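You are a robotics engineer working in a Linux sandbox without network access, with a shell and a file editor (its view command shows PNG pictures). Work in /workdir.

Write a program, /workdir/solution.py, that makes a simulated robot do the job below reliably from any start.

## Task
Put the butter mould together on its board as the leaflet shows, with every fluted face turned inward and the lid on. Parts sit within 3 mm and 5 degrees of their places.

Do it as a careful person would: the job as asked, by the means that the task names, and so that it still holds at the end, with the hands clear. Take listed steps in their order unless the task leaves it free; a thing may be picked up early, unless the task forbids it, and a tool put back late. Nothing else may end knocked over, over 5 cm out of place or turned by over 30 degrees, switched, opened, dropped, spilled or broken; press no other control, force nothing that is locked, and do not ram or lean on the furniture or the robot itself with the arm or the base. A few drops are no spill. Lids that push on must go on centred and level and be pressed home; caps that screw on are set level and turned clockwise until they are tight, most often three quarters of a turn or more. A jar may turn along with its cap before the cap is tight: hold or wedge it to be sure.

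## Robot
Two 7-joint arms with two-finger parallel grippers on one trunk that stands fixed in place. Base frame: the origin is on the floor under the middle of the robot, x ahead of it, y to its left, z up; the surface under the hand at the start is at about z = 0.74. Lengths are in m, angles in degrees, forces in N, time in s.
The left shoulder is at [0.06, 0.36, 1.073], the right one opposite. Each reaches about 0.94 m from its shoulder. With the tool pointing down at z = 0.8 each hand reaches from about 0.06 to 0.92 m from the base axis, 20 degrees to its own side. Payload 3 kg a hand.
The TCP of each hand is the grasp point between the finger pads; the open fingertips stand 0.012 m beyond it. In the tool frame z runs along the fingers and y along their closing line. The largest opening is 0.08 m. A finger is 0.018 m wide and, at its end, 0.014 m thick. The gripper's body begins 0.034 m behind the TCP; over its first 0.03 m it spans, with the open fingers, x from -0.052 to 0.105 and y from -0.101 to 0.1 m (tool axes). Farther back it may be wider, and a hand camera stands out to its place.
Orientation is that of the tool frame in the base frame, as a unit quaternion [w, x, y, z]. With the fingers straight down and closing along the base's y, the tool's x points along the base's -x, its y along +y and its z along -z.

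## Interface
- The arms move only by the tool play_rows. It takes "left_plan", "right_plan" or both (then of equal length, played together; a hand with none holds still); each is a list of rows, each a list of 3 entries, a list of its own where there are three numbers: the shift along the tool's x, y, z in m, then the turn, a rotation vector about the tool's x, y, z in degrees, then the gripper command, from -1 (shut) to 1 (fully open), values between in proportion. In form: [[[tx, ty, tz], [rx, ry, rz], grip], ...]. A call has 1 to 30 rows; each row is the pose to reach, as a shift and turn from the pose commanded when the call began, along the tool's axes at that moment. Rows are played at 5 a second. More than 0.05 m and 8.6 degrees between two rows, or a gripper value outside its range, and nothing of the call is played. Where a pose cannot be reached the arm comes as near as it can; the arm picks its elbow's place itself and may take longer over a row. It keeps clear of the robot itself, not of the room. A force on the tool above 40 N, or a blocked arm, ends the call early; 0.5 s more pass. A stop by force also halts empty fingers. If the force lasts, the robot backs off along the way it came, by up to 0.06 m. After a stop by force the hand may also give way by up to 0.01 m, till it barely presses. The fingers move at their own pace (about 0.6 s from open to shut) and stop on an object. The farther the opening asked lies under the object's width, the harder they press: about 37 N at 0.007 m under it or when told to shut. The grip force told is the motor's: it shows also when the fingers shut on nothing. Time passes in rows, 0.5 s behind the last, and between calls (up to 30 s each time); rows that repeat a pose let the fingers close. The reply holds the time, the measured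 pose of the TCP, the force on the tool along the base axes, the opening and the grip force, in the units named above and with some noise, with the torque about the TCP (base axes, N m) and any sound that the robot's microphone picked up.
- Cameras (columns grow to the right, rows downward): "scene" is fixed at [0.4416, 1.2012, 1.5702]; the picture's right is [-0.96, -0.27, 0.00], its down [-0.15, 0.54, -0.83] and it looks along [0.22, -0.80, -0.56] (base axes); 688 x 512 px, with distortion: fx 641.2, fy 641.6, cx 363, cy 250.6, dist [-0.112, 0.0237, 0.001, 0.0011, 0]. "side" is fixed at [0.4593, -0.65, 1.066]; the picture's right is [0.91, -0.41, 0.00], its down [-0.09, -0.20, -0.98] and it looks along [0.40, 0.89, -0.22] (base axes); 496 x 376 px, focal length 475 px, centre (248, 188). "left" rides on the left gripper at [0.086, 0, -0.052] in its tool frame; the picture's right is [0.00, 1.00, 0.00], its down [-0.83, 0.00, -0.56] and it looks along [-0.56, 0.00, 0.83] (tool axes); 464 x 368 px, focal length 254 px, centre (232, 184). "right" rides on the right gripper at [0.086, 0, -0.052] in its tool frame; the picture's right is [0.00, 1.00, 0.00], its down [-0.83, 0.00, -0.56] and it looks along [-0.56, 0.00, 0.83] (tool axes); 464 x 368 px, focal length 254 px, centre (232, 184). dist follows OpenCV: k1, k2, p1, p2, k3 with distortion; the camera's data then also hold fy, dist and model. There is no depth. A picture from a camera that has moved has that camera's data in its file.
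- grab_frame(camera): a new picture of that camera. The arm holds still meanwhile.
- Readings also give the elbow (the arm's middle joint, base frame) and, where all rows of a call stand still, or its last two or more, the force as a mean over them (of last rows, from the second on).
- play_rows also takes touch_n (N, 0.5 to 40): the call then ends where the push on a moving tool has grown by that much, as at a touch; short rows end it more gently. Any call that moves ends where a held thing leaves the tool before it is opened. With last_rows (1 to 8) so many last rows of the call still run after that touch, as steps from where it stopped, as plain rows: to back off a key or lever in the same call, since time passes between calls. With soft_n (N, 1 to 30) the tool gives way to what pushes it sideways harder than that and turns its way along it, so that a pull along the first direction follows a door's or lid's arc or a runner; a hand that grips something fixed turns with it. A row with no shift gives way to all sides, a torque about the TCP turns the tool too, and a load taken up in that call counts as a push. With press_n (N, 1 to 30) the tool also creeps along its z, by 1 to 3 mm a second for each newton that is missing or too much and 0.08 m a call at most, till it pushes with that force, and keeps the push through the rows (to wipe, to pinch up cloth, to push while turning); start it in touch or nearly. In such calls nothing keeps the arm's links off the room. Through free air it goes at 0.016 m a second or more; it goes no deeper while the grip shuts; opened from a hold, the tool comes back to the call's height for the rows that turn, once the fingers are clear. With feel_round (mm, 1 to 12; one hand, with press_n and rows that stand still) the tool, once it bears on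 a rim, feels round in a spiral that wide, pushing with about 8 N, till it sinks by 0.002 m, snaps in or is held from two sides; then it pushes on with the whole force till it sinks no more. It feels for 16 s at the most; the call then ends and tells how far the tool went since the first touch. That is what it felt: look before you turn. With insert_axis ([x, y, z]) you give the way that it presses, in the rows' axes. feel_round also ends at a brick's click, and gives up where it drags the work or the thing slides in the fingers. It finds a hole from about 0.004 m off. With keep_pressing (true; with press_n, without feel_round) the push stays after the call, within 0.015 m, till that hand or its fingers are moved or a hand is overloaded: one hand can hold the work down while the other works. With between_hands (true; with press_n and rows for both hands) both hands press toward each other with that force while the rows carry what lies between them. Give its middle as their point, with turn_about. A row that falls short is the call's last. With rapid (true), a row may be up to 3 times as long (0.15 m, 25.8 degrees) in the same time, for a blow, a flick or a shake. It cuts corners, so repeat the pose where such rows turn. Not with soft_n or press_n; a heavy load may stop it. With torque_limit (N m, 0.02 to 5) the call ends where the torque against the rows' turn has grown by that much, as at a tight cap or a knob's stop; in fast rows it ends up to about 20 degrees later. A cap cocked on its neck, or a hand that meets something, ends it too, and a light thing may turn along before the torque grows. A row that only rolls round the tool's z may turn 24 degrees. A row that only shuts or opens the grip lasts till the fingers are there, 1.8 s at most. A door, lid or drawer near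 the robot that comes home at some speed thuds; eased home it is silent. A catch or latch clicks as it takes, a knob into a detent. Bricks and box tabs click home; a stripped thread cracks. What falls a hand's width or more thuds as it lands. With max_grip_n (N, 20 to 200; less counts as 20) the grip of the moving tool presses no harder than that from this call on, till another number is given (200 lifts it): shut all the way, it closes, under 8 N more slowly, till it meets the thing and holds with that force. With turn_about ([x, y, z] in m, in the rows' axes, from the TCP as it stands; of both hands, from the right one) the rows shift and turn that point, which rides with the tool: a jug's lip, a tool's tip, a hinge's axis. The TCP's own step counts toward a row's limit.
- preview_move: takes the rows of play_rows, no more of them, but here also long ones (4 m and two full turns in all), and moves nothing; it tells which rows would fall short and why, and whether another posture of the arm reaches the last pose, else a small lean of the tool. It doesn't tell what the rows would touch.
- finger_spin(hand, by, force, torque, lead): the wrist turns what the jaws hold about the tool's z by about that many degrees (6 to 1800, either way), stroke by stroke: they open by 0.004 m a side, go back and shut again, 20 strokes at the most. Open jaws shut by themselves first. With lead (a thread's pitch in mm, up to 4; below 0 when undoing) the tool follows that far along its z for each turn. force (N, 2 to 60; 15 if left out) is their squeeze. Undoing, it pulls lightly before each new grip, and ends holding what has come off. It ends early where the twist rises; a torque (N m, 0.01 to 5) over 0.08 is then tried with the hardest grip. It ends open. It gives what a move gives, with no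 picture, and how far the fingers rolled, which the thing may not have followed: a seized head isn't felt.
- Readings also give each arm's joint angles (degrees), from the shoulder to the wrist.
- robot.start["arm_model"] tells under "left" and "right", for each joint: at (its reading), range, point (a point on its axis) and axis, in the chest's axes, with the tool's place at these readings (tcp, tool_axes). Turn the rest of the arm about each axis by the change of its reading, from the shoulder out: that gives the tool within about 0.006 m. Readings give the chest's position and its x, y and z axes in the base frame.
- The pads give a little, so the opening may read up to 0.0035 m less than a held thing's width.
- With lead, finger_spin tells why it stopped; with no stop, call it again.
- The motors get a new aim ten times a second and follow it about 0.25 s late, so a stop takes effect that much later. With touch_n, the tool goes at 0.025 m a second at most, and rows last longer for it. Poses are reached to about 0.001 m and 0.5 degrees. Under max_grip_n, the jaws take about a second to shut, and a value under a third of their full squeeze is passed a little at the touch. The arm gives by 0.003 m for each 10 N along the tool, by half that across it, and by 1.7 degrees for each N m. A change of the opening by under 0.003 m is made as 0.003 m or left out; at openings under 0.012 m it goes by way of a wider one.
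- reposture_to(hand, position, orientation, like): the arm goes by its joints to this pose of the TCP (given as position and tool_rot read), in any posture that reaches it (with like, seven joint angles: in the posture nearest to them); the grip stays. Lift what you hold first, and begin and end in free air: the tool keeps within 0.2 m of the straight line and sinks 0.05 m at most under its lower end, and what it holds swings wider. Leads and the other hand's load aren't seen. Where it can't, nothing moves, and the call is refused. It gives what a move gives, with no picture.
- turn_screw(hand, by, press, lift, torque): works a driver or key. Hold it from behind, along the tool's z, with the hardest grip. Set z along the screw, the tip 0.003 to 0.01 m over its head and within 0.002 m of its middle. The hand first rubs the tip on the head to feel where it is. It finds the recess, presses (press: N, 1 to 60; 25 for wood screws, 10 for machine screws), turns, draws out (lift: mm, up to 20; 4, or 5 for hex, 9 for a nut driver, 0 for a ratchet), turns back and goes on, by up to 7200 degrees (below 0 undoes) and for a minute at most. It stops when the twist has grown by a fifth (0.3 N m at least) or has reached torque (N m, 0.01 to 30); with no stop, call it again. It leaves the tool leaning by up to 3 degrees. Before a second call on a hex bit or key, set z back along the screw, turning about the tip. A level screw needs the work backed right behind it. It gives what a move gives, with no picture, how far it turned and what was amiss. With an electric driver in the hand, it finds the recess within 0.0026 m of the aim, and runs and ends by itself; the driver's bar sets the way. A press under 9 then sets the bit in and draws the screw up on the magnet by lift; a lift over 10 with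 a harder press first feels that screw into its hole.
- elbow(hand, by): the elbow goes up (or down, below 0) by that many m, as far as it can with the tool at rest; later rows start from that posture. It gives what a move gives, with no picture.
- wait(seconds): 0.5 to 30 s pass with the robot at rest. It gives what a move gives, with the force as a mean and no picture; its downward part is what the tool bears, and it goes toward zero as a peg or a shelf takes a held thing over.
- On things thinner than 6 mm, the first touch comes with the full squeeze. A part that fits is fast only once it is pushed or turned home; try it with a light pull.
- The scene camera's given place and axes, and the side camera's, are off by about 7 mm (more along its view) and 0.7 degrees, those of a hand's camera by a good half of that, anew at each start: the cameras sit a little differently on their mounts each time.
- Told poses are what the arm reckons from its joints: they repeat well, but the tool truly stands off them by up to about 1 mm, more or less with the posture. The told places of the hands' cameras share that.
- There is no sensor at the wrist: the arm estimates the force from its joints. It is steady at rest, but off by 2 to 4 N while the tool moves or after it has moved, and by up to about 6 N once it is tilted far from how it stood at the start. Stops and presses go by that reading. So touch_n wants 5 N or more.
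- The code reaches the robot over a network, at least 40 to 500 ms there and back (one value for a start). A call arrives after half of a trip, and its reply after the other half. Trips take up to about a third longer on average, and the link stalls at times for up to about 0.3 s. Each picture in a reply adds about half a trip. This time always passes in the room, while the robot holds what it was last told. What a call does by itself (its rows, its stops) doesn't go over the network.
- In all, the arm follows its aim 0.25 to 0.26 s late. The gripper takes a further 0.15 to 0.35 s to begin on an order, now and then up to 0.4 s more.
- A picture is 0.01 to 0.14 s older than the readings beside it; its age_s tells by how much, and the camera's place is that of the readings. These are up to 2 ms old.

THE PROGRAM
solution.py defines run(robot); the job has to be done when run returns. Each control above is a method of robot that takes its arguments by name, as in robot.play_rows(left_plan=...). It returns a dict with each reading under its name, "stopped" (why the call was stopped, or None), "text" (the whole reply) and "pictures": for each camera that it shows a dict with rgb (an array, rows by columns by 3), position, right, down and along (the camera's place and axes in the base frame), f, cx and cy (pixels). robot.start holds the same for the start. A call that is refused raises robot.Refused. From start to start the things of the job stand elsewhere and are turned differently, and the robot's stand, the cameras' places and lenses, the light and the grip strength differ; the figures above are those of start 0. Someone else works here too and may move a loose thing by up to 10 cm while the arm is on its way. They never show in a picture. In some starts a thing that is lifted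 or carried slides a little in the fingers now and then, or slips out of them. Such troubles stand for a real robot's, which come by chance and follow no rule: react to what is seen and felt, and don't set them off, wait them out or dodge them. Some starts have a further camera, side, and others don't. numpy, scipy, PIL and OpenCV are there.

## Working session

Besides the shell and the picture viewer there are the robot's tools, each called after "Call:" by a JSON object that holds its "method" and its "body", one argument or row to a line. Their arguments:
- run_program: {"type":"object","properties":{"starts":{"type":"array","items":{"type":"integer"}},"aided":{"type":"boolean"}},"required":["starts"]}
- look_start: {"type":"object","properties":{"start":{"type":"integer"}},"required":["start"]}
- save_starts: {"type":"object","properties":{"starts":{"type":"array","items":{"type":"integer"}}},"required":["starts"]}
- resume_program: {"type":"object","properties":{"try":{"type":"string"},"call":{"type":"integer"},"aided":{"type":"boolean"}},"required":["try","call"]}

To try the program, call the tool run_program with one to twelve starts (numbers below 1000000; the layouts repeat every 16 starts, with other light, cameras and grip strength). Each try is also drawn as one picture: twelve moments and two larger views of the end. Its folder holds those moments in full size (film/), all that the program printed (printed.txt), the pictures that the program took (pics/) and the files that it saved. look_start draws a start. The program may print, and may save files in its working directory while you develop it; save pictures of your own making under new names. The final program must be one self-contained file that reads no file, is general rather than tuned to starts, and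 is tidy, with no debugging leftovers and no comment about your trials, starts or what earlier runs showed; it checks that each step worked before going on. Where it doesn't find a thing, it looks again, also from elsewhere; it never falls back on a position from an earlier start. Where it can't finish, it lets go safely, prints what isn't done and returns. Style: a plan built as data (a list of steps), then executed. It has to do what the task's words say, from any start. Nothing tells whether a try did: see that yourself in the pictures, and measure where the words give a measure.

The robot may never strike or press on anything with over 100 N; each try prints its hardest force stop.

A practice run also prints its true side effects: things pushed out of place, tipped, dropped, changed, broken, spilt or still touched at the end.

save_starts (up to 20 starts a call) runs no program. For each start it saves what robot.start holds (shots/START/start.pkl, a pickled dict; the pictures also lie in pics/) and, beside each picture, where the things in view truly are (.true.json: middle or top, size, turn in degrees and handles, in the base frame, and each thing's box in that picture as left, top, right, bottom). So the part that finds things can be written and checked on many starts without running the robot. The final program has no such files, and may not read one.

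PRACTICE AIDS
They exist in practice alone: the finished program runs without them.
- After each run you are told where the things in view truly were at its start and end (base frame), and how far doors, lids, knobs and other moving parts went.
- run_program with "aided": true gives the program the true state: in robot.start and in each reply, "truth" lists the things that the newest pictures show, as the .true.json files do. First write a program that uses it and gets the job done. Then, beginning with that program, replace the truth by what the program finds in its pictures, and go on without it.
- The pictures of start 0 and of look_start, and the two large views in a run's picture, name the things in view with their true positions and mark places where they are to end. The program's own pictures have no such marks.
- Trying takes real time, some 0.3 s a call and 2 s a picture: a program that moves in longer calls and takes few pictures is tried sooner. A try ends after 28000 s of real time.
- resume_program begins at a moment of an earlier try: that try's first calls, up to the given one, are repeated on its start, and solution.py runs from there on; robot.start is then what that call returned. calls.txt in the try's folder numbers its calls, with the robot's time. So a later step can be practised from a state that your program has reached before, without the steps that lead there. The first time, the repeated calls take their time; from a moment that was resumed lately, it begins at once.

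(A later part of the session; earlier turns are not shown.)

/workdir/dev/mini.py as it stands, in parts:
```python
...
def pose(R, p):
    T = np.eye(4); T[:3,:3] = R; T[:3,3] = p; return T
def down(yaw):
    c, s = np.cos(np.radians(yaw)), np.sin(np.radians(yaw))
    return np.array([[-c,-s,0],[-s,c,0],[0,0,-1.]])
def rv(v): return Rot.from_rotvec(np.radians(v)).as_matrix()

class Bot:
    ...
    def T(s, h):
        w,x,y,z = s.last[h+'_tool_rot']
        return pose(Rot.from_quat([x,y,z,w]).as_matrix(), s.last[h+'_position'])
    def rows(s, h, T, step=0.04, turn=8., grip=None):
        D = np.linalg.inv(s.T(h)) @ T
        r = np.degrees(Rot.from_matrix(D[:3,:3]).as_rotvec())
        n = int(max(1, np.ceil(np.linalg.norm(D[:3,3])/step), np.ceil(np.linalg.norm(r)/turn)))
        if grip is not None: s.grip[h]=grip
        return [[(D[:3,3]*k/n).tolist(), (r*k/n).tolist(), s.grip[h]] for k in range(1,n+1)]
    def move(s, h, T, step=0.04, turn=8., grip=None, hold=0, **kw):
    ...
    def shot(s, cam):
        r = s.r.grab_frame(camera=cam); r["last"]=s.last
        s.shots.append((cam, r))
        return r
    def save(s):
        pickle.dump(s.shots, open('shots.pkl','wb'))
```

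View /workdir/dev/c0.png

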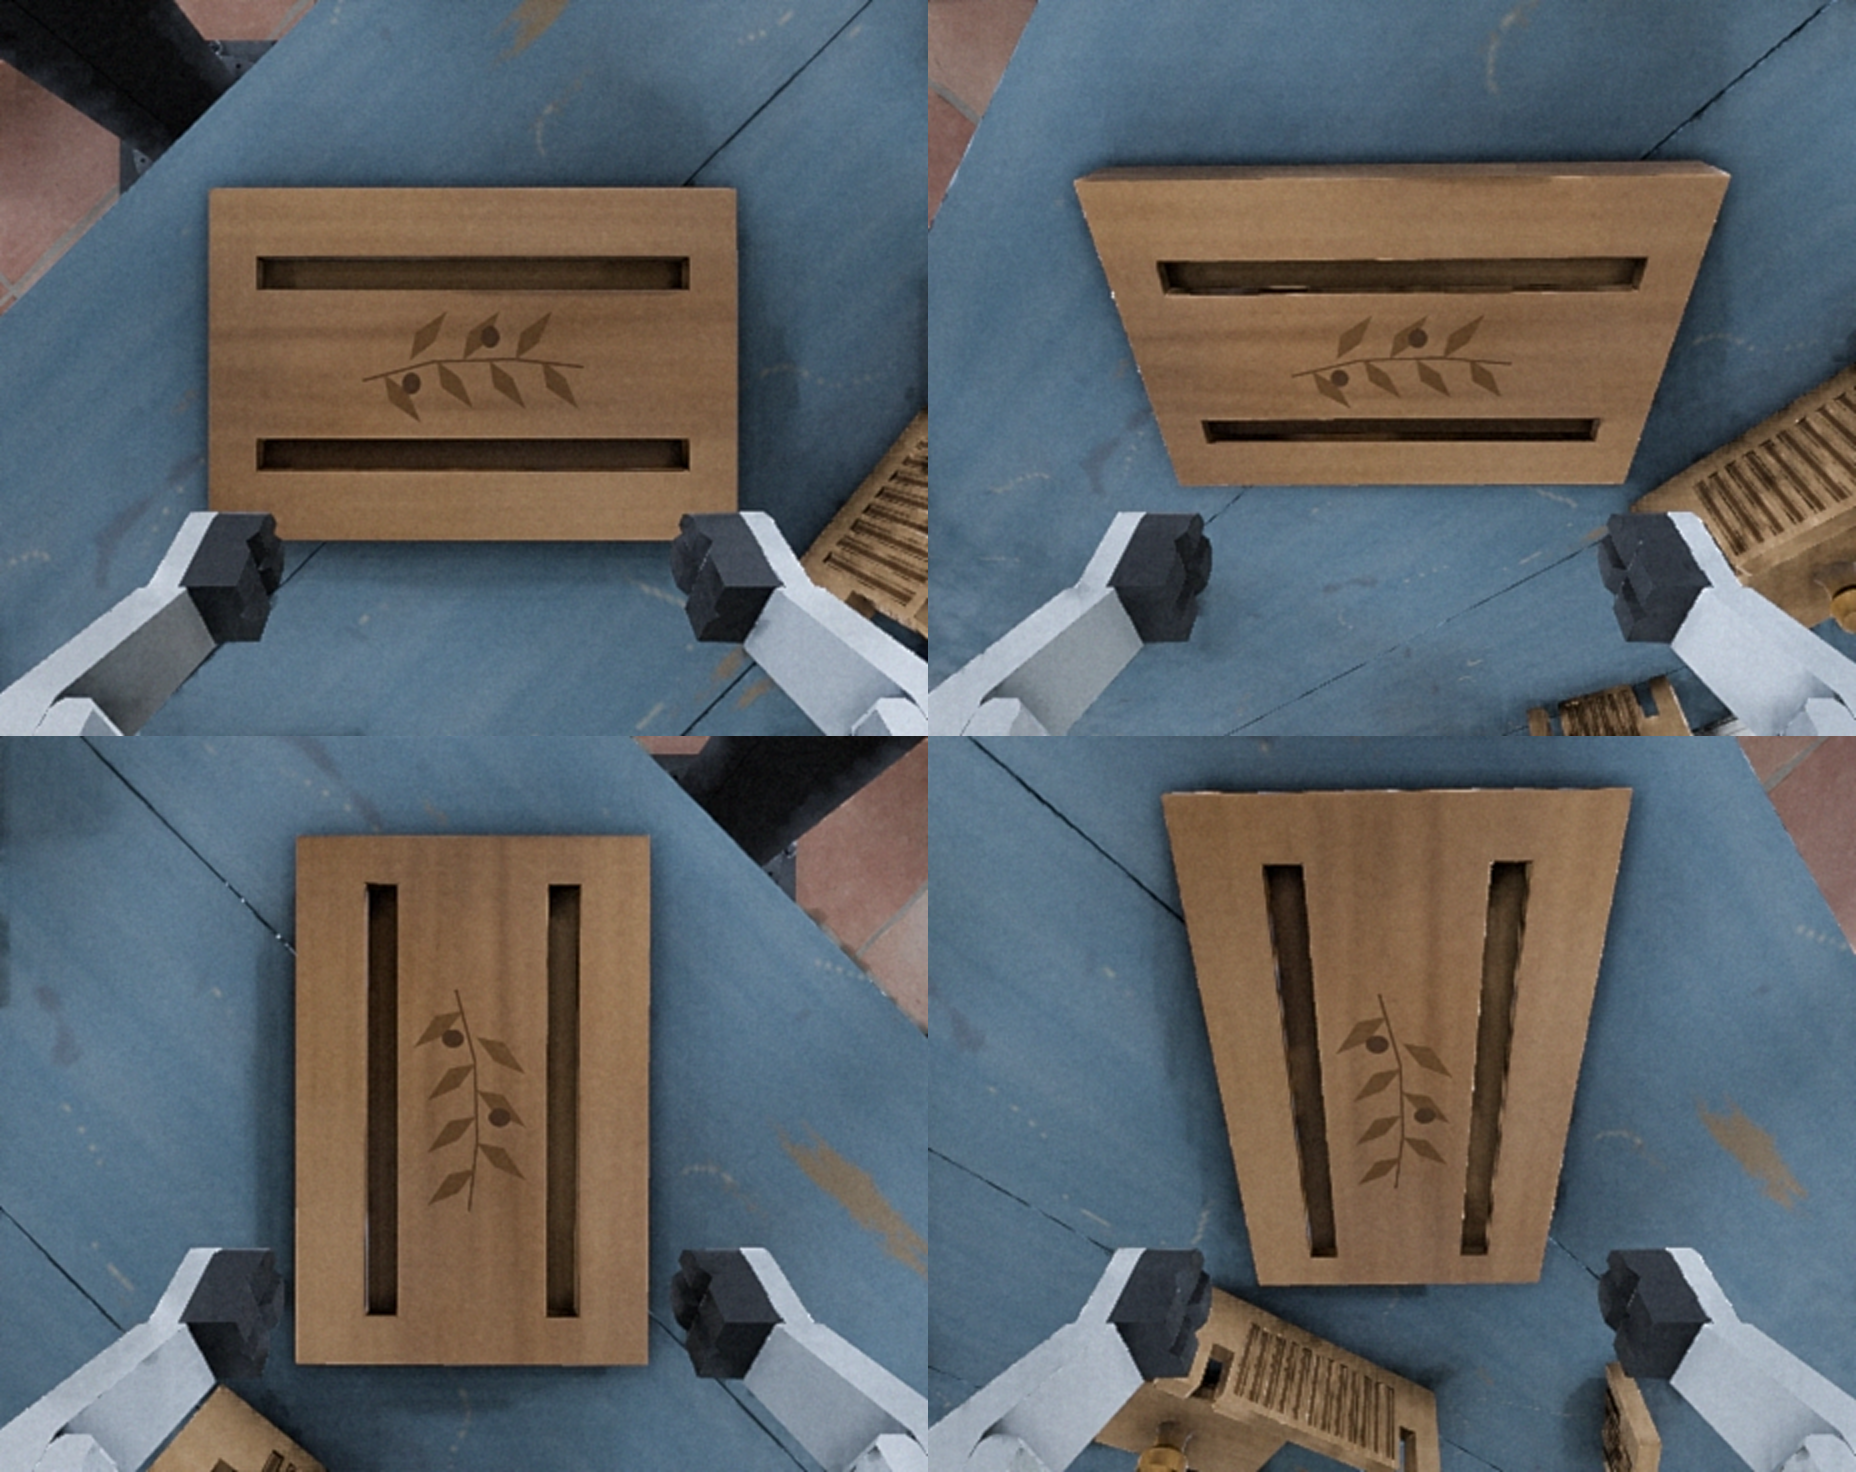

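View /workdir/dev/c1.png

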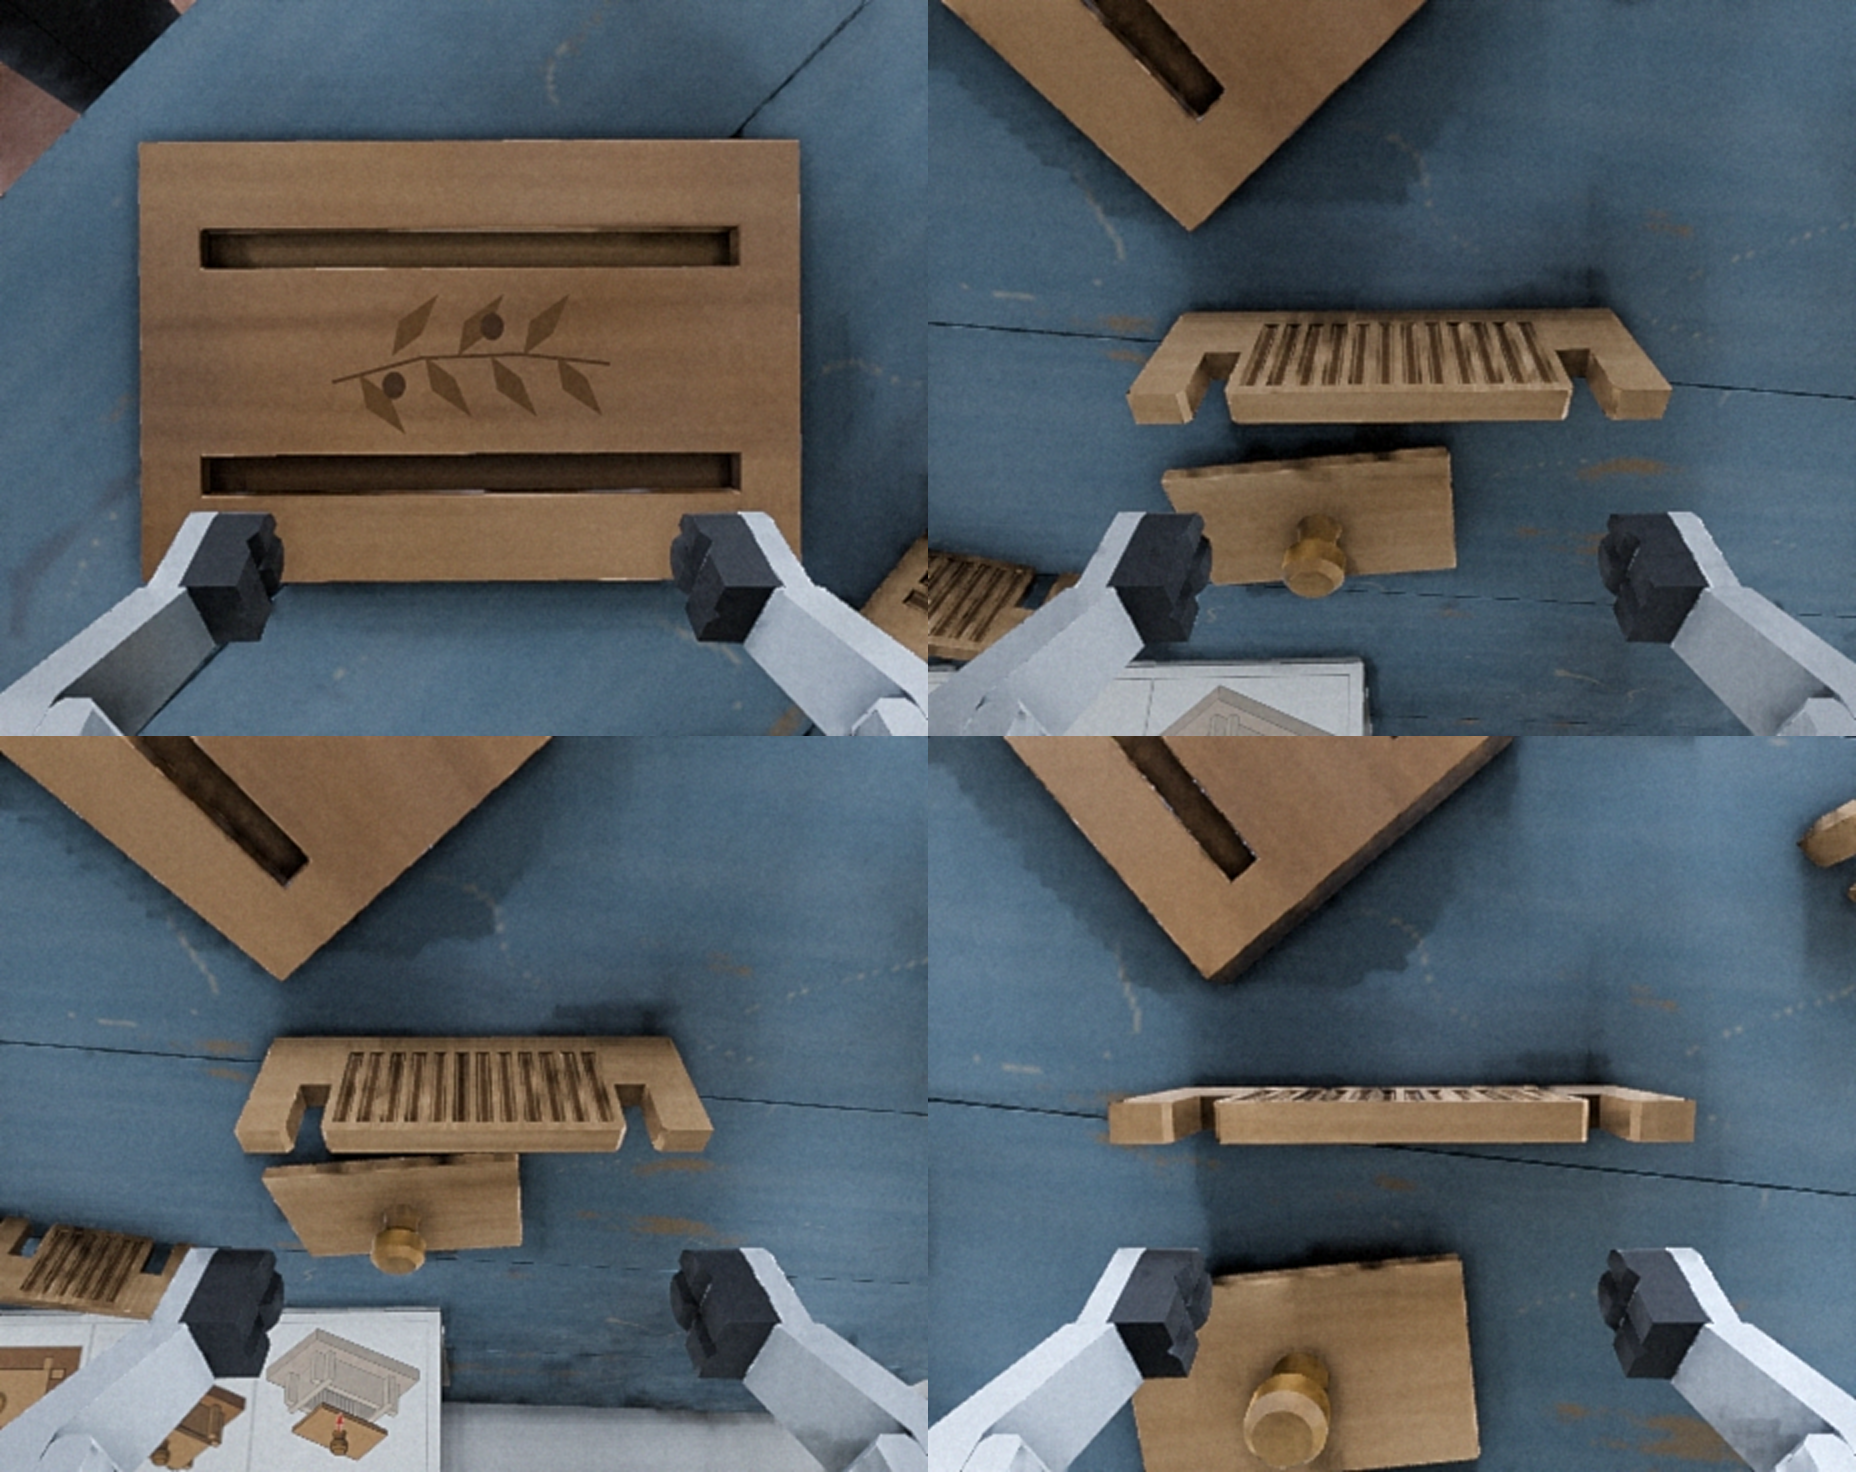

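View /workdir/dev/c2.png

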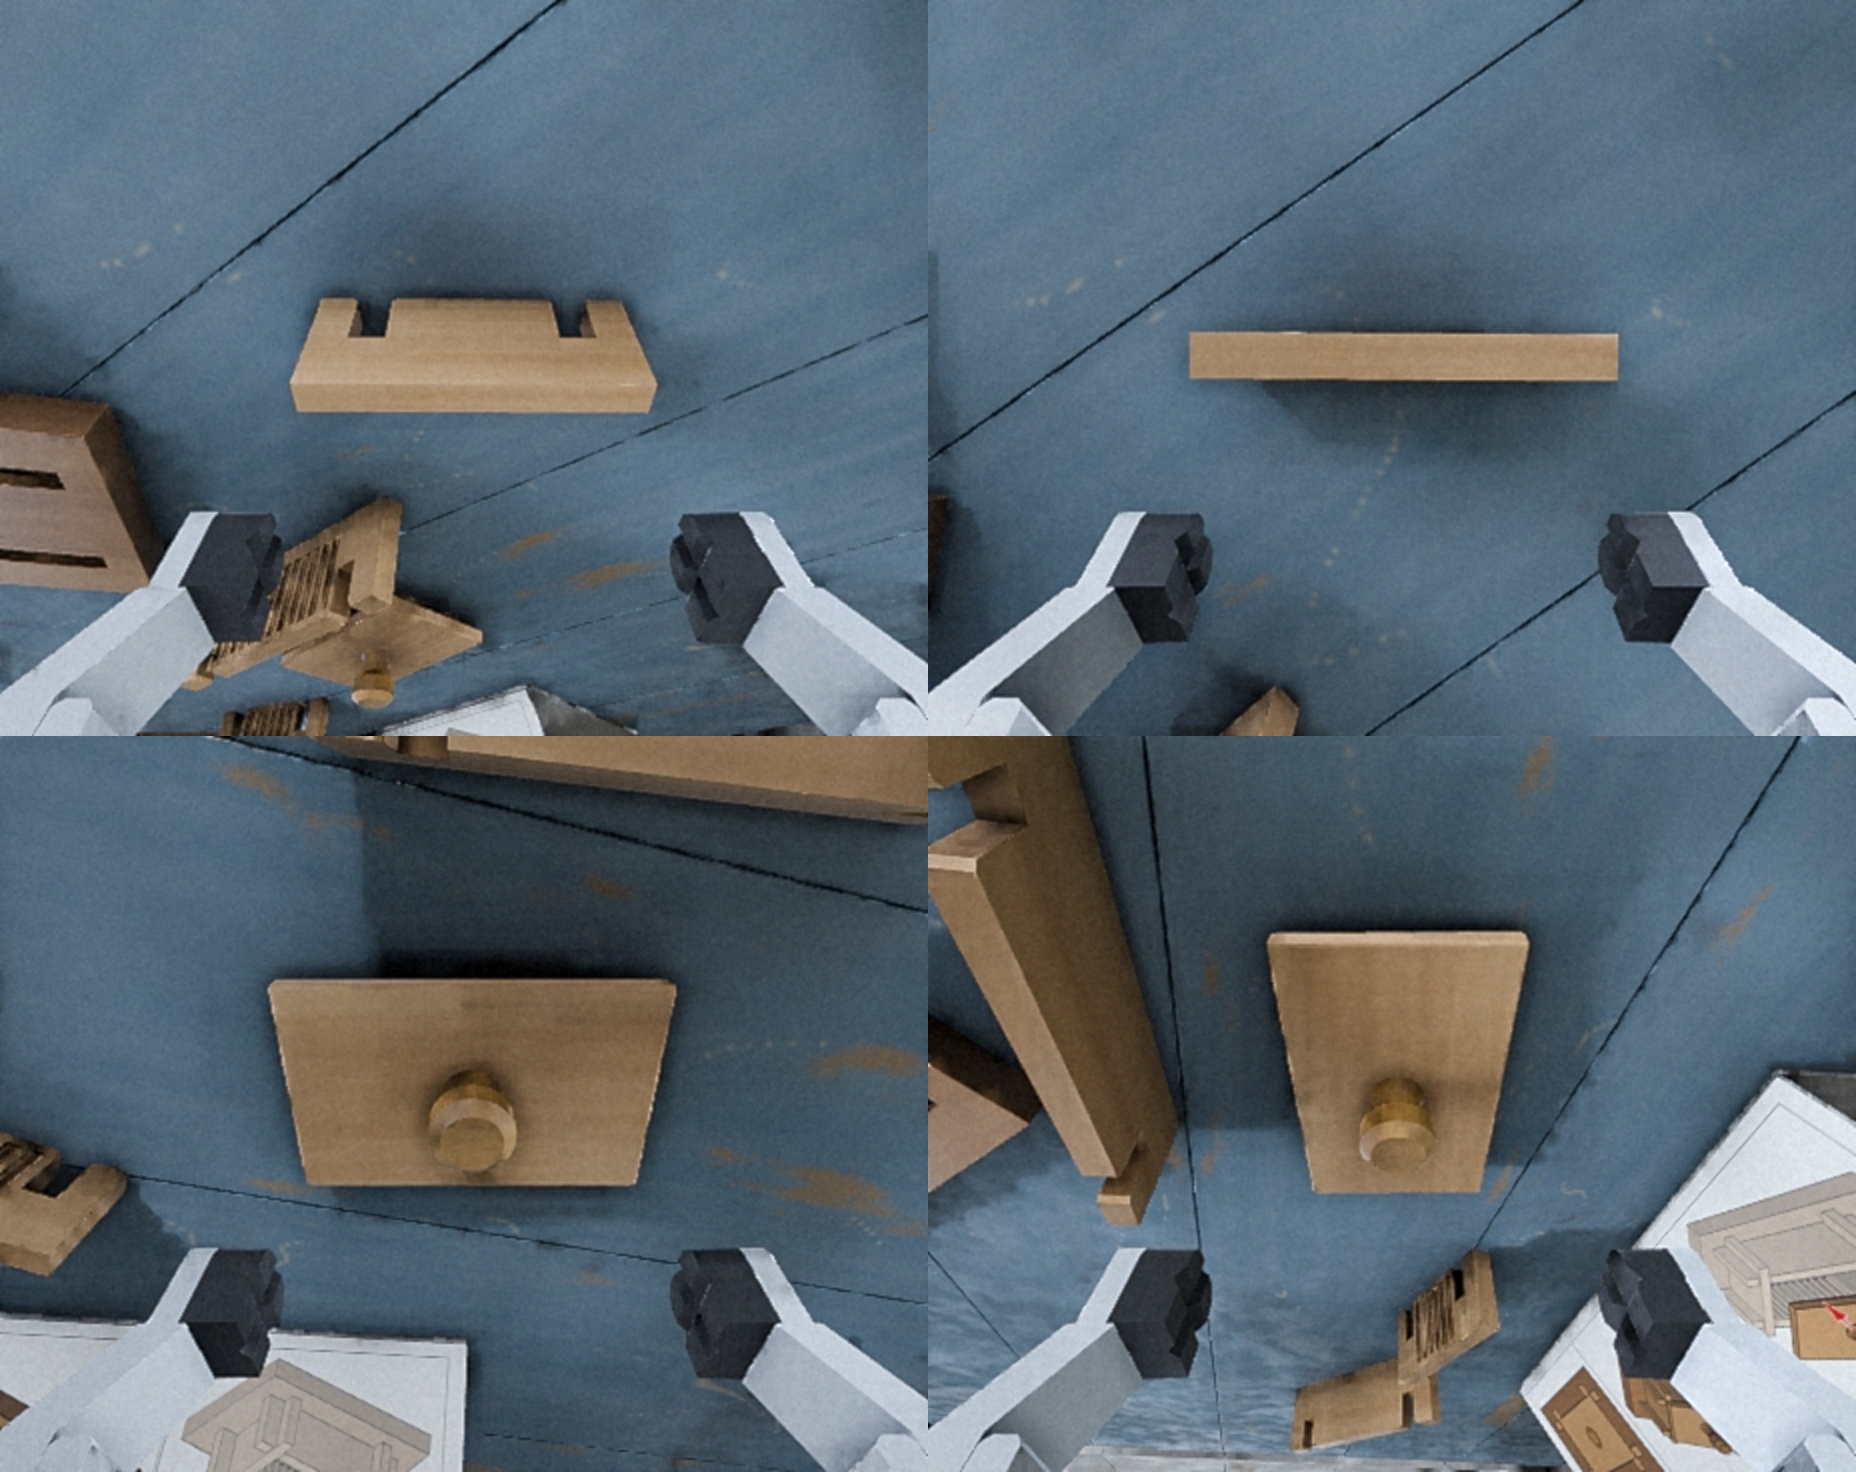

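```bash
cd /workdir; cat > dev/meas.py <<'E'
import pickle, numpy as np, cv2, sys
from scipy.spatial.transform import Rotation as Rot
from scipy.optimize import least_squares
from scipy.ndimage import map_coordinates
S=pickle.load(open('runs/004_start7/shots.pkl','rb'))
P=[r['pictures'][c] for c,r in S]
def cam(p,m):
    R=np.stack([p['right'],p['down'],p['along']],1); U,_,V=np.linalg.svd(R); R=U@V
    return R@Rot.from_rotvec(m[3:6]).as_matrix(), p['position']+R@m[:3]
def proj(p,m,X):
    R,c=cam(p,m); Y=(X-c)@R
    return Y[:,:2]/Y[:,2:]*p['f']*(1+m[6])+[p['cx']-.5,p['cy']-.5]
def rz(a): return Rot.from_euler('z',a).as_matrix()
def board(q):
    gl,gw,gy,b=q
    E=[]
    def rect(cx,cy,hx,hy,kind):
        c=[(cx-hx,cy-hy),(cx+hx,cy-hy),(cx+hx,cy+hy),(cx-hx,cy+hy)]
        for i in range(4):
            a,b_=np.array(c[i]),np.array(c[(i+1)%4]); n=30 if np.linalg.norm(a-b_)>.05 else 4
            for t in np.linspace(.03,.97,n) if n>4 else np.linspace(.25,.75,n):
                d=(b_-a)/np.linalg.norm(b_-a)
                E.append([*(a+t*(b_-a)),.76,d[1],-d[0],0,kind])
    rect(0,0,.105,.07,0); rect(0,gy,gl/2,gw/2,1); rect(0,-gy,gl/2,gw/2,1)
    return np.array(E)
def unpack(x): return x[:7],x[7:10],x[10:14],x[14:].reshape(-1,6)
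x=np.r_[np.zeros(7),.54,.026,np.radians(45),.171,.013,.036,0,np.zeros(30)]
def pts(x,k):
    m,po,q,nu=unpack(x); E=board(q); R=rz(po[2])
    X=E[:,:3]@R.T+[po[0],po[1],0]; N=E[:,3:6]@R.T
    mm=m+np.r_[nu[k],0]
    u=proj(P[k],mm,X); T=np.cross(N,[0,0,1]); t=proj(P[k],mm,X+1e-4*T)-u; t/=np.linalg.norm(t,axis=1)[:,None]
    n=np.stack([t[:,1],-t[:,0]],1); s=np.sign(((proj(P[k],mm,X+1e-4*N)-u)*n).sum(1)); n*=s[:,None]
    vis=((cam(P[k],mm)[1]-X)*N).sum(1)<0
    return u,n,E[:,6],vis|(E[:,6]==1)
for rng in (7,4,2,2):
    obs=[]
    for k in range(5):
        u,n,kind,vis=pts(x,k); im=P[k]['rgb'].astype(float)
        s=np.arange(-rng-1,rng+1.01,.25)
        g=u[:,None]+s[None,:,None]*n[:,None]
        pr=np.where(kind[:,None]==0,map_coordinates(im[...,0]-im[...,2],[g[...,1],g[...,0]],order=3),-map_coordinates(im[...,0]+im[...,1],[g[...,1],g[...,0]],order=3))
        d=pr[:,:-8]-pr[:,8:]; j=d.argmax(1).clip(1,d.shape[1]-2); i=np.arange(len(j))
        off=s[4:-4][j]+.25*.5*(d[i,j-1]-d[i,j+1])/(d[i,j-1]-2*d[i,j]+d[i,j+1]-1e-9)
        ok=vis&(d[i,j]>35)&(abs(off)<rng)&~((u[:,1]>250)&((u[:,0]<146)|(u[:,0]>330)))
        obs.append((ok,u+off[:,None]*n,n,kind))
    def res(x,parts=False):
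        r=[]
        for k,(ok,z,n,kind) in enumerate(obs):
            r.append((((z-pts(x,k)[0])*n).sum(1)-x[13]*(kind==0))[ok]/.2)
        if parts: return r
        m,po,q,nu=unpack(x)
        return np.concatenate(r+[m/np.r_[[.004]*3,[.007]*3,float(sys.argv[1])],(nu/np.r_[[.0003]*3,[.0005]*3]).ravel()])
    x=least_squares(res,x,loss='soft_l1',x_scale=1e-3).x
    m,po,q,nu=unpack(x)
    print(np.round(m[:3]*1e3,2),np.degrees(m[3:6]).round(2),m[6].round(4),po[:2].round(4),np.degrees(po[2]).round(2),(q*1e3).round(2),[round(float(np.median(abs(r))*.2),2) for r in res(x,1)])
print((nu*1e3).round(2))
np.save('dev/m7.npy',m)
# rectified faces
def rect(k,O,A,B,w,h,sc=8):
    a,b=np.meshgrid(np.arange(-w/2*sc,w/2*sc)/sc*1e-3,np.arange(-h/2*sc,h/2*sc)/sc*1e-3)
    X=np.array(O)+a.reshape(-1,1)*A-b.reshape(-1,1)*B
    u=proj(P[k],m,X).astype(np.float32).reshape(*a.shape,2)
    im=cv2.remap(P[k]['rgb'],u[...,0],u[...,1],cv2.INTER_CUBIC)
    for t in range(-100,101,10):
        cv2.line(im,(int((w/2+t)*sc),0),(int((w/2+t)*sc),12),(255,255,0)); cv2.line(im,(0,int((h/2+t)*sc)),(12,int((h/2+t)*sc)),(255,255,0))
    return im
R=rz(np.radians(-84)); a=rect(6,np.array([.702,.123,.77])-.006*R[:,1],R[:,0],np.array([0,0,1.]),200,70)
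R=rz(np.radians(55)); b=rect(8,np.array([.617,.309,.77])+.006*R[:,1],R[:,0],np.array([0,0,1.]),200,70)
cv2.imwrite('dev/r.png',np.vstack([a,b])[...,::-1])
E
python3 dev/meas.py 1e-5; python3 dev/meas.py 0.02;  python3 dev/meas.py 1e-5 >/dev/null
```

```text
Traceback (most recent call last):
  File "/workdir/dev/meas.py", line 54, in <module>
    x=least_squares(res,x,loss='soft_l1',x_scale=1e-3).x
      ~~~~~~~~~~~~~^^^^^^^^^^^^^^^^^^^^^^^^^^^^^^^^^^^
  File "/workdir/dev/meas.py", line 50, in res
    r.append((((z-pts(x,k)[0])*n).sum(1)-x[13]*(kind==0))[ok]/.2)
                ~^~~~~~~~~~~~
ValueError: operands could not be broadcast together with shapes (256,2) (360,2) 
Traceback (most recent call last):
  File "/workdir/dev/meas.py", line 54, in <module>
    x=least_squares(res,x,loss='soft_l1',x_scale=1e-3).x
      ~~~~~~~~~~~~~^^^^^^^^^^^^^^^^^^^^^^^^^^^^^^^^^^^
  File "/workdir/dev/meas.py", line 50, in res
    r.append((((z-pts(x,k)[0])*n).sum(1)-x[13]*(kind==0))[ok]/.2)
                ~^~~~~~~~~~~~
ValueError: operands could not be broadcast together with shapes (256,2) (360,2) 
Traceback (most recent call last):
  File "/workdir/dev/meas.py", line 54, in <module>
    x=least_squares(res,x,loss='soft_l1',x_scale=1e-3).x
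      ~~~~~~~~~~~~~^^^^^^^^^^^^^^^^^^^^^^^^^^^^^^^^^^^
  File "/workdir/dev/meas.py", line 50, in res
    r.append((((z-pts(x,k)[0])*n).sum(1)-x[13]*(kind==0))[ok]/.2)
                ~^~~~~~~~~~~~
ValueError: operands could not be broadcast together with shapes (256,2) (360,2) 
```

View /workdir/dev/r.png

```text
The path /workdir/dev/r.png does not exist. Please provide a valid path.
```

```bash
cd /workdir; sed -i 's/n=30 if np.linalg.norm(a-b_)>.05 else 4/n=4 if kind and i%2 else 30/; s/x=least_squares(res,x,loss=.soft_l1.,x_scale=1e-3).x/x=least_squares(res,x,loss="soft_l1",x_scale=1e-3,max_nfev=15).x/' dev/meas.py; sed -i 's/ok=vis&(d\[i,j\]>35)/off=np.nan_to_num(off).clip(-9,9); ok=vis\&(d[i,j]>35)/' dev/meas.py;  python3 dev/meas.py 0.02 2>&1 | tail -12; python3 dev/meas.py 1e-5 2>&1 | tail -12
```

```text
[-2.36  2.21 -1.11] [-0.07 -0.12  0.1 ] -0.0007 [0.5401 0.0272] 45.14 [1.7155e+02 1.2820e+01 3.6000e+01 3.0000e-02] [0.17, 0.12, 0.16, 0.2, 0.19]
[-2.33  2.13 -0.55] [-0.08 -0.14  0.04] -0.006 [0.5399 0.0272] 45.22 [171.97  12.83  36.07 254.23] [0.16, 0.12, 0.17, 0.17, 0.16]
[-2.25  2.1  -0.77] [-0.08 -0.17  0.09] -0.0051 [0.5399 0.0271] 45.17 [172.    12.92  36.12 270.6 ] [0.15, 0.11, 0.16, 0.17, 0.13]
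[-2.23  2.1  -0.88] [-0.07 -0.18  0.1 ] -0.0045 [0.5399 0.0271] 45.16 [172.01  12.94  36.13 274.6 ] [0.15, 0.11, 0.16, 0.17, 0.13]
[[ 0.03  0.04  0.08 -0.26 -0.47 -0.36]
 [ 0.06  0.07  0.01 -1.55 -0.47 -0.21]
 [-0.01 -0.12  0.03  0.26  0.74  0.23]
 [-0.02  0.17 -0.06  0.63  1.09  0.13]
 [-0.07 -0.14 -0.07  0.08 -0.21  0.17]]
[-2.26  2.11 -1.28] [-0.08 -0.13  0.02] -0.0 [0.54   0.0272] 45.23 [171.56  12.82  36.     2.85] [0.17, 0.11, 0.15, 0.2, 0.19]
[-2.34  2.04 -1.61] [-0.11 -0.14  0.04] -0.0 [0.5399 0.0272] 45.22 [171.91  12.84  36.06 209.7 ] [0.16, 0.12, 0.18, 0.18, 0.16]
[-2.27  2.02 -1.67] [-0.09 -0.17  0.08] -0.0 [0.5399 0.0271] 45.18 [171.96  12.93  36.12 239.76] [0.15, 0.11, 0.16, 0.17, 0.13]
[-2.25  2.03 -1.69] [-0.09 -0.18  0.1 ] -0.0 [0.5399 0.0271] 45.16 [171.97  12.95  36.13 246.72] [0.15, 0.11, 0.16, 0.17, 0.14]
[[ 0.03  0.07  0.02 -0.22 -0.48 -0.38]
 [ 0.05 -0.   -0.   -2.09 -0.46 -0.24]
 [-0.   -0.13 -0.03  0.33  0.72  0.27]
 [-0.02  0.16 -0.04  0.32  1.07  0.14]
 [-0.08 -0.09  0.04  0.15 -0.21  0.16]]
```

View /workdir/dev/r.png

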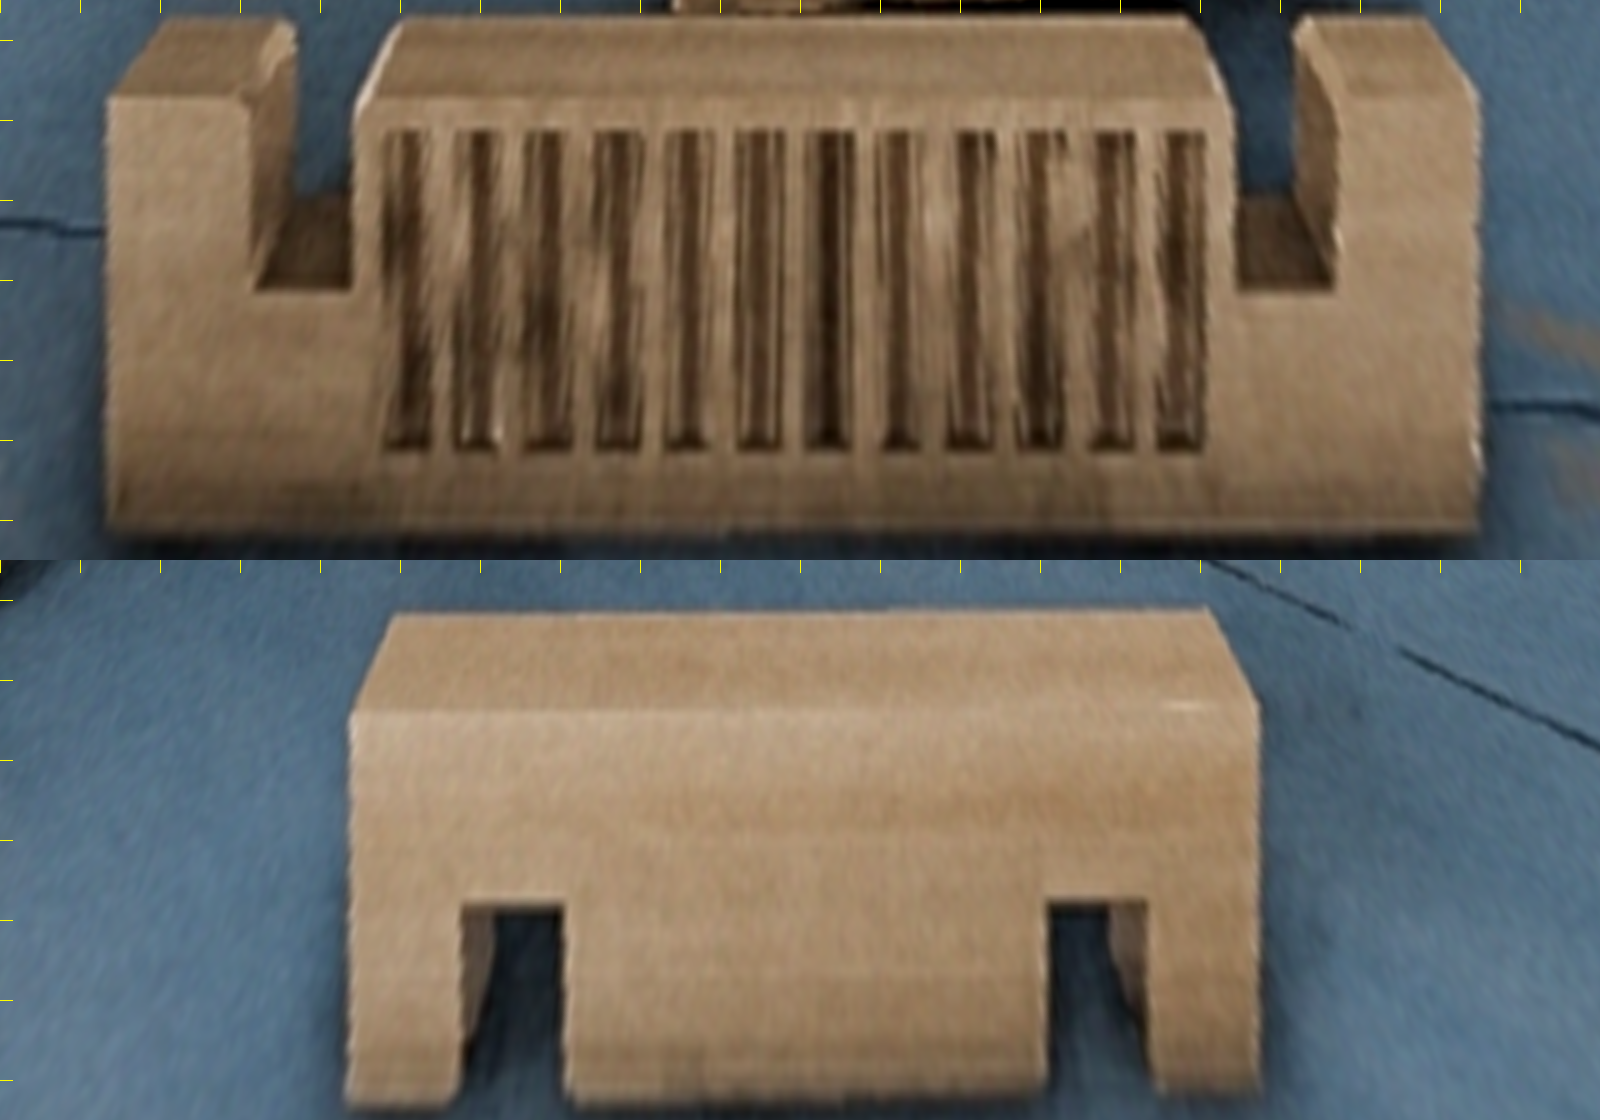

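```bash
cd /workdir; cat > dev/exp2.py <<'E'
def cam_pose(target, az, el, dist):
    R = down(az) @ rv([0, (el-55.8), 0])
    along = R @ np.array([-0.563,0,0.8265])
    c = np.array(target) - dist*along
    return pose(R, c - R @ np.array([0.086,0,-0.052]))
def run(robot):
    b = Bot(robot)
    b.move('right', cam_pose([0.55,0.1,1.0],90,0,0.36),hold=1)
    b.move('left', pose(down(0),[0.55,0.1,0.95]),hold=1); b.shot('right')
    b.move('left', pose(down(-90),[0.55,0.1,0.95]),hold=1,grip=-0.3); b.shot('right')
    # long side
    R=down(-84); p=np.array([0.702,0.1235,0.782])
    b.move('left',pose(R,p+[0,0,.08]),hold=1,grip=-0.1); b.shot('left')
    b.move('left',pose(R,p),hold=1,step=.02); b.move('left',pose(R,p),hold=1);b.shot('left')
    b.move('left',pose(R,p),hold=3,grip=-1); b.shot('left'); print(b.last['text'])
    b.move('left',pose(R,p+[0,0,.12]),hold=1); b.shot('left')
    b.move('left',pose(down(0),[0.55,0.0,0.97]),hold=1); b.shot('right')
    b.move('left',pose(R,p+[0,0,.12]),hold=1)
    b.move('left',pose(R,p+[0,0,.01]),hold=1)
    b.move('left',pose(R,p+[0,0,-.005]),step=.003,touch_n=6); print(b.last['text'])
    b.move('left',b.T('left'),hold=3,grip=-.1)
    b.move('left',pose(R,p+[0,0,.1]))
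    R=down(-20); p=np.array([0.81,0.0965,0.778])
    b.move('left',pose(R,p+[0,0,.08]),hold=1,grip=0.3)
    b.move('left',pose(R,p),hold=1,step=.02); b.shot('left')
    b.move('left',pose(R,p),hold=3,grip=-1); b.shot('left'); print(b.last['text'])
    b.move('left',pose(R,p+[0,0,.12]),hold=1); b.shot('left')
    b.move('left',pose(down(-20+78),[0.55,-0.03,1.015]),hold=1); b.shot('right')
    b.move('left',pose(down(-20-12),[0.55,-0.03,1.05]),hold=1); b.shot('right')
    b.move('left',pose(R,p+[0,0,.12]),hold=1)
    b.move('left',pose(R,p+[0,0,.01]),hold=1)
    b.move('left',pose(R,p+[0,0,-.005]),step=.003,touch_n=6)
    b.move('left',b.T('left'),hold=3,grip=.3)
    b.move('left',pose(R,p+[0,0,.1]))
    r=robot.preview_move(left_plan=b.rows('left',pose(R,[0.95,0.1,0.85]))); print(r)
    b.save()
E
cat dev/mini.py dev/exp2.py > solution.py
```

```text
(no output)
```

Call:
{"method": "run_program", "body": {
  "starts": [7],
  "aided": true
}}

```text
start 7: the program ran to its end; ended at 63 s after 38 calls; force stops 1, the hardest at 40 N; side effects: none; picture: runs/005_start7/film.png
truly, at the start (base frame, m): mould board middle [0.54, 0.026, 0.75], turned 45.0 degrees; long mould side middle [0.702, 0.123, 0.767], turned -84.0 degrees; long mould side middle [0.857, -0.282, 0.767], turned 53.0 degrees; short mould end middle [0.882, -0.097, 0.764], turned -103.0 degrees; short mould end middle [0.617, 0.309, 0.764], turned 55.0 degrees; mould lid middle [0.81, 0.096, 0.764], turned -78.0 degrees
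truly, at the end (base frame, m): mould board middle [0.54, 0.026, 0.75], turned 45.0 degrees; long mould side middle [0.703, 0.122, 0.767], turned -84.0 degrees; long mould side middle [0.857, -0.282, 0.767], turned 53.0 degrees; short mould end middle [0.882, -0.097, 0.764], turned -103.0 degrees; short mould end middle [0.617, 0.309, 0.764], turned 55.0 degrees; mould lid middle [0.815, 0.094, 0.764], turned -77.0 degrees; leaflet middle [1.088, -0.069, 0.873], turned -83.0 degrees
 mm [ 1.1 -1.9  0.2] deg [-0.13 -0.09  0.51] [19.3, 62.1, 0.4, 46.2, -0.4, 71.6, -0.9] [-0.4, -3.5, 0.1] stopped in row 10 (left hand): the held thing left the tool; the commanded pose is now the measured one [] 56.0
move left [0.81  0.096 0.788] err mm [-0.3  0.1 12.1] deg [ 0.06  0.34 -0.08] [19.2, 71.2, 0.4, 44.0, -0.5, 65.2, -0.5] [-1.3, -3.8, 2.8] stopped in row 4 (left hand): the force on the tool passed its limit at 40 N (the readings are from after the stop); the commanded pose is now the measured one [] 57.6
move left [0.81  0.096 0.773] err mm [ 0.2  0.1 27.1] deg [-0.03  0.47 -0.08] [19.2, 71.5, 0.4, 43.4, -0.5, 65.5, -0.5] [-0.4, -3.4, 1.0] stopped in row 3 (left hand): the force on the tool changed by as much as was asked; the commanded pose now lies on the row's line, as far along as the tool got [] 59.2
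move left [0.81  0.097 0.8  ] err mm [ 0.  -0.1  0.2] deg [ 0.  0. -0.] [19.2, 71.5, 0.4, 43.4, -0.5, 65.6, -0.5] [-0.1, -2.8, 0.0] None [] 61.5
move left [0.81  0.096 0.878] err mm [-0.1  0.3 -1.2] deg [0.13 0.09 0.04] [19.0, 62.7, 0.6, 48.3, -0.5, 69.0, -0.5] [1.1, -1.7, 0.9] None [] 62.8
{'stopped': None, 'text': 'left hand would fall short: row 1, 2, 3, 4 (row 1: the arm is stretched; short by 0.021 m and 0.0 degrees; no clear posture reaches the last pose from here)', 'left hand would fall short': 'row 1, 2, 3, 4 (row 1: the arm is stretched; short by 0.021 m and 0.0 degrees; no clear posture reaches the last pose from here)', 'truth': [{'name': 'mould board', 'centre': [0.54, 0.026, 0.75], 'size': [0.21, 0.14, 0.02], 'yaw': 45.0, 'tilt': 0, 'foot_top_z': [0.74, 0.76]}, {'name': 'long mould side', 'centre': [0.703, 0.122, 0.767], 'size': [0.17, 0.012, 0.054], 'yaw': -84.0, 'tilt': 0, 'foot_top_z': [0.74, 0.794]}, {'name': 'long mould side', 'centre': [0.857, -0.282, 0.767], 'size': [0.17, 0.012, 0.054], 'yaw': 53.0, 'tilt': 0, 'foot_top_z': [0.74, 0.794]}, {'name': 'short mould end', 'centre': [0.882, -0.097, 0.764], 'size': [0.112, 0.012, 0.048], 'yaw': -103.0, 'tilt': 0, 'foot_top_z': [0.74, 0.788]}, {'name': 'short mould end', 'centre': [0.617, 0.309, 0.764], 'size': [0.112, 0.012, 0.048], 'yaw': 55.0, 'tilt': 0, 'foot_top_z': [0.74, 0.788]}, {'name': 'mould lid', 'centre': [0.815, 0.094, 0.764], 'size': [0.132, 0.082, 0.048], 'yaw': -77.0, 'tilt': 0, 'foot_top_z': [0.74, 0.788]}, {'name': 'leaflet', 'centre': [1.088, -0.069, 0.873], 'size': [0.42, 0.193, 0.265], 'yaw': -83.0, 'tilt': 0, 'foot_top_z': [0.74, 1.005]}], 'pictures': {}}
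```

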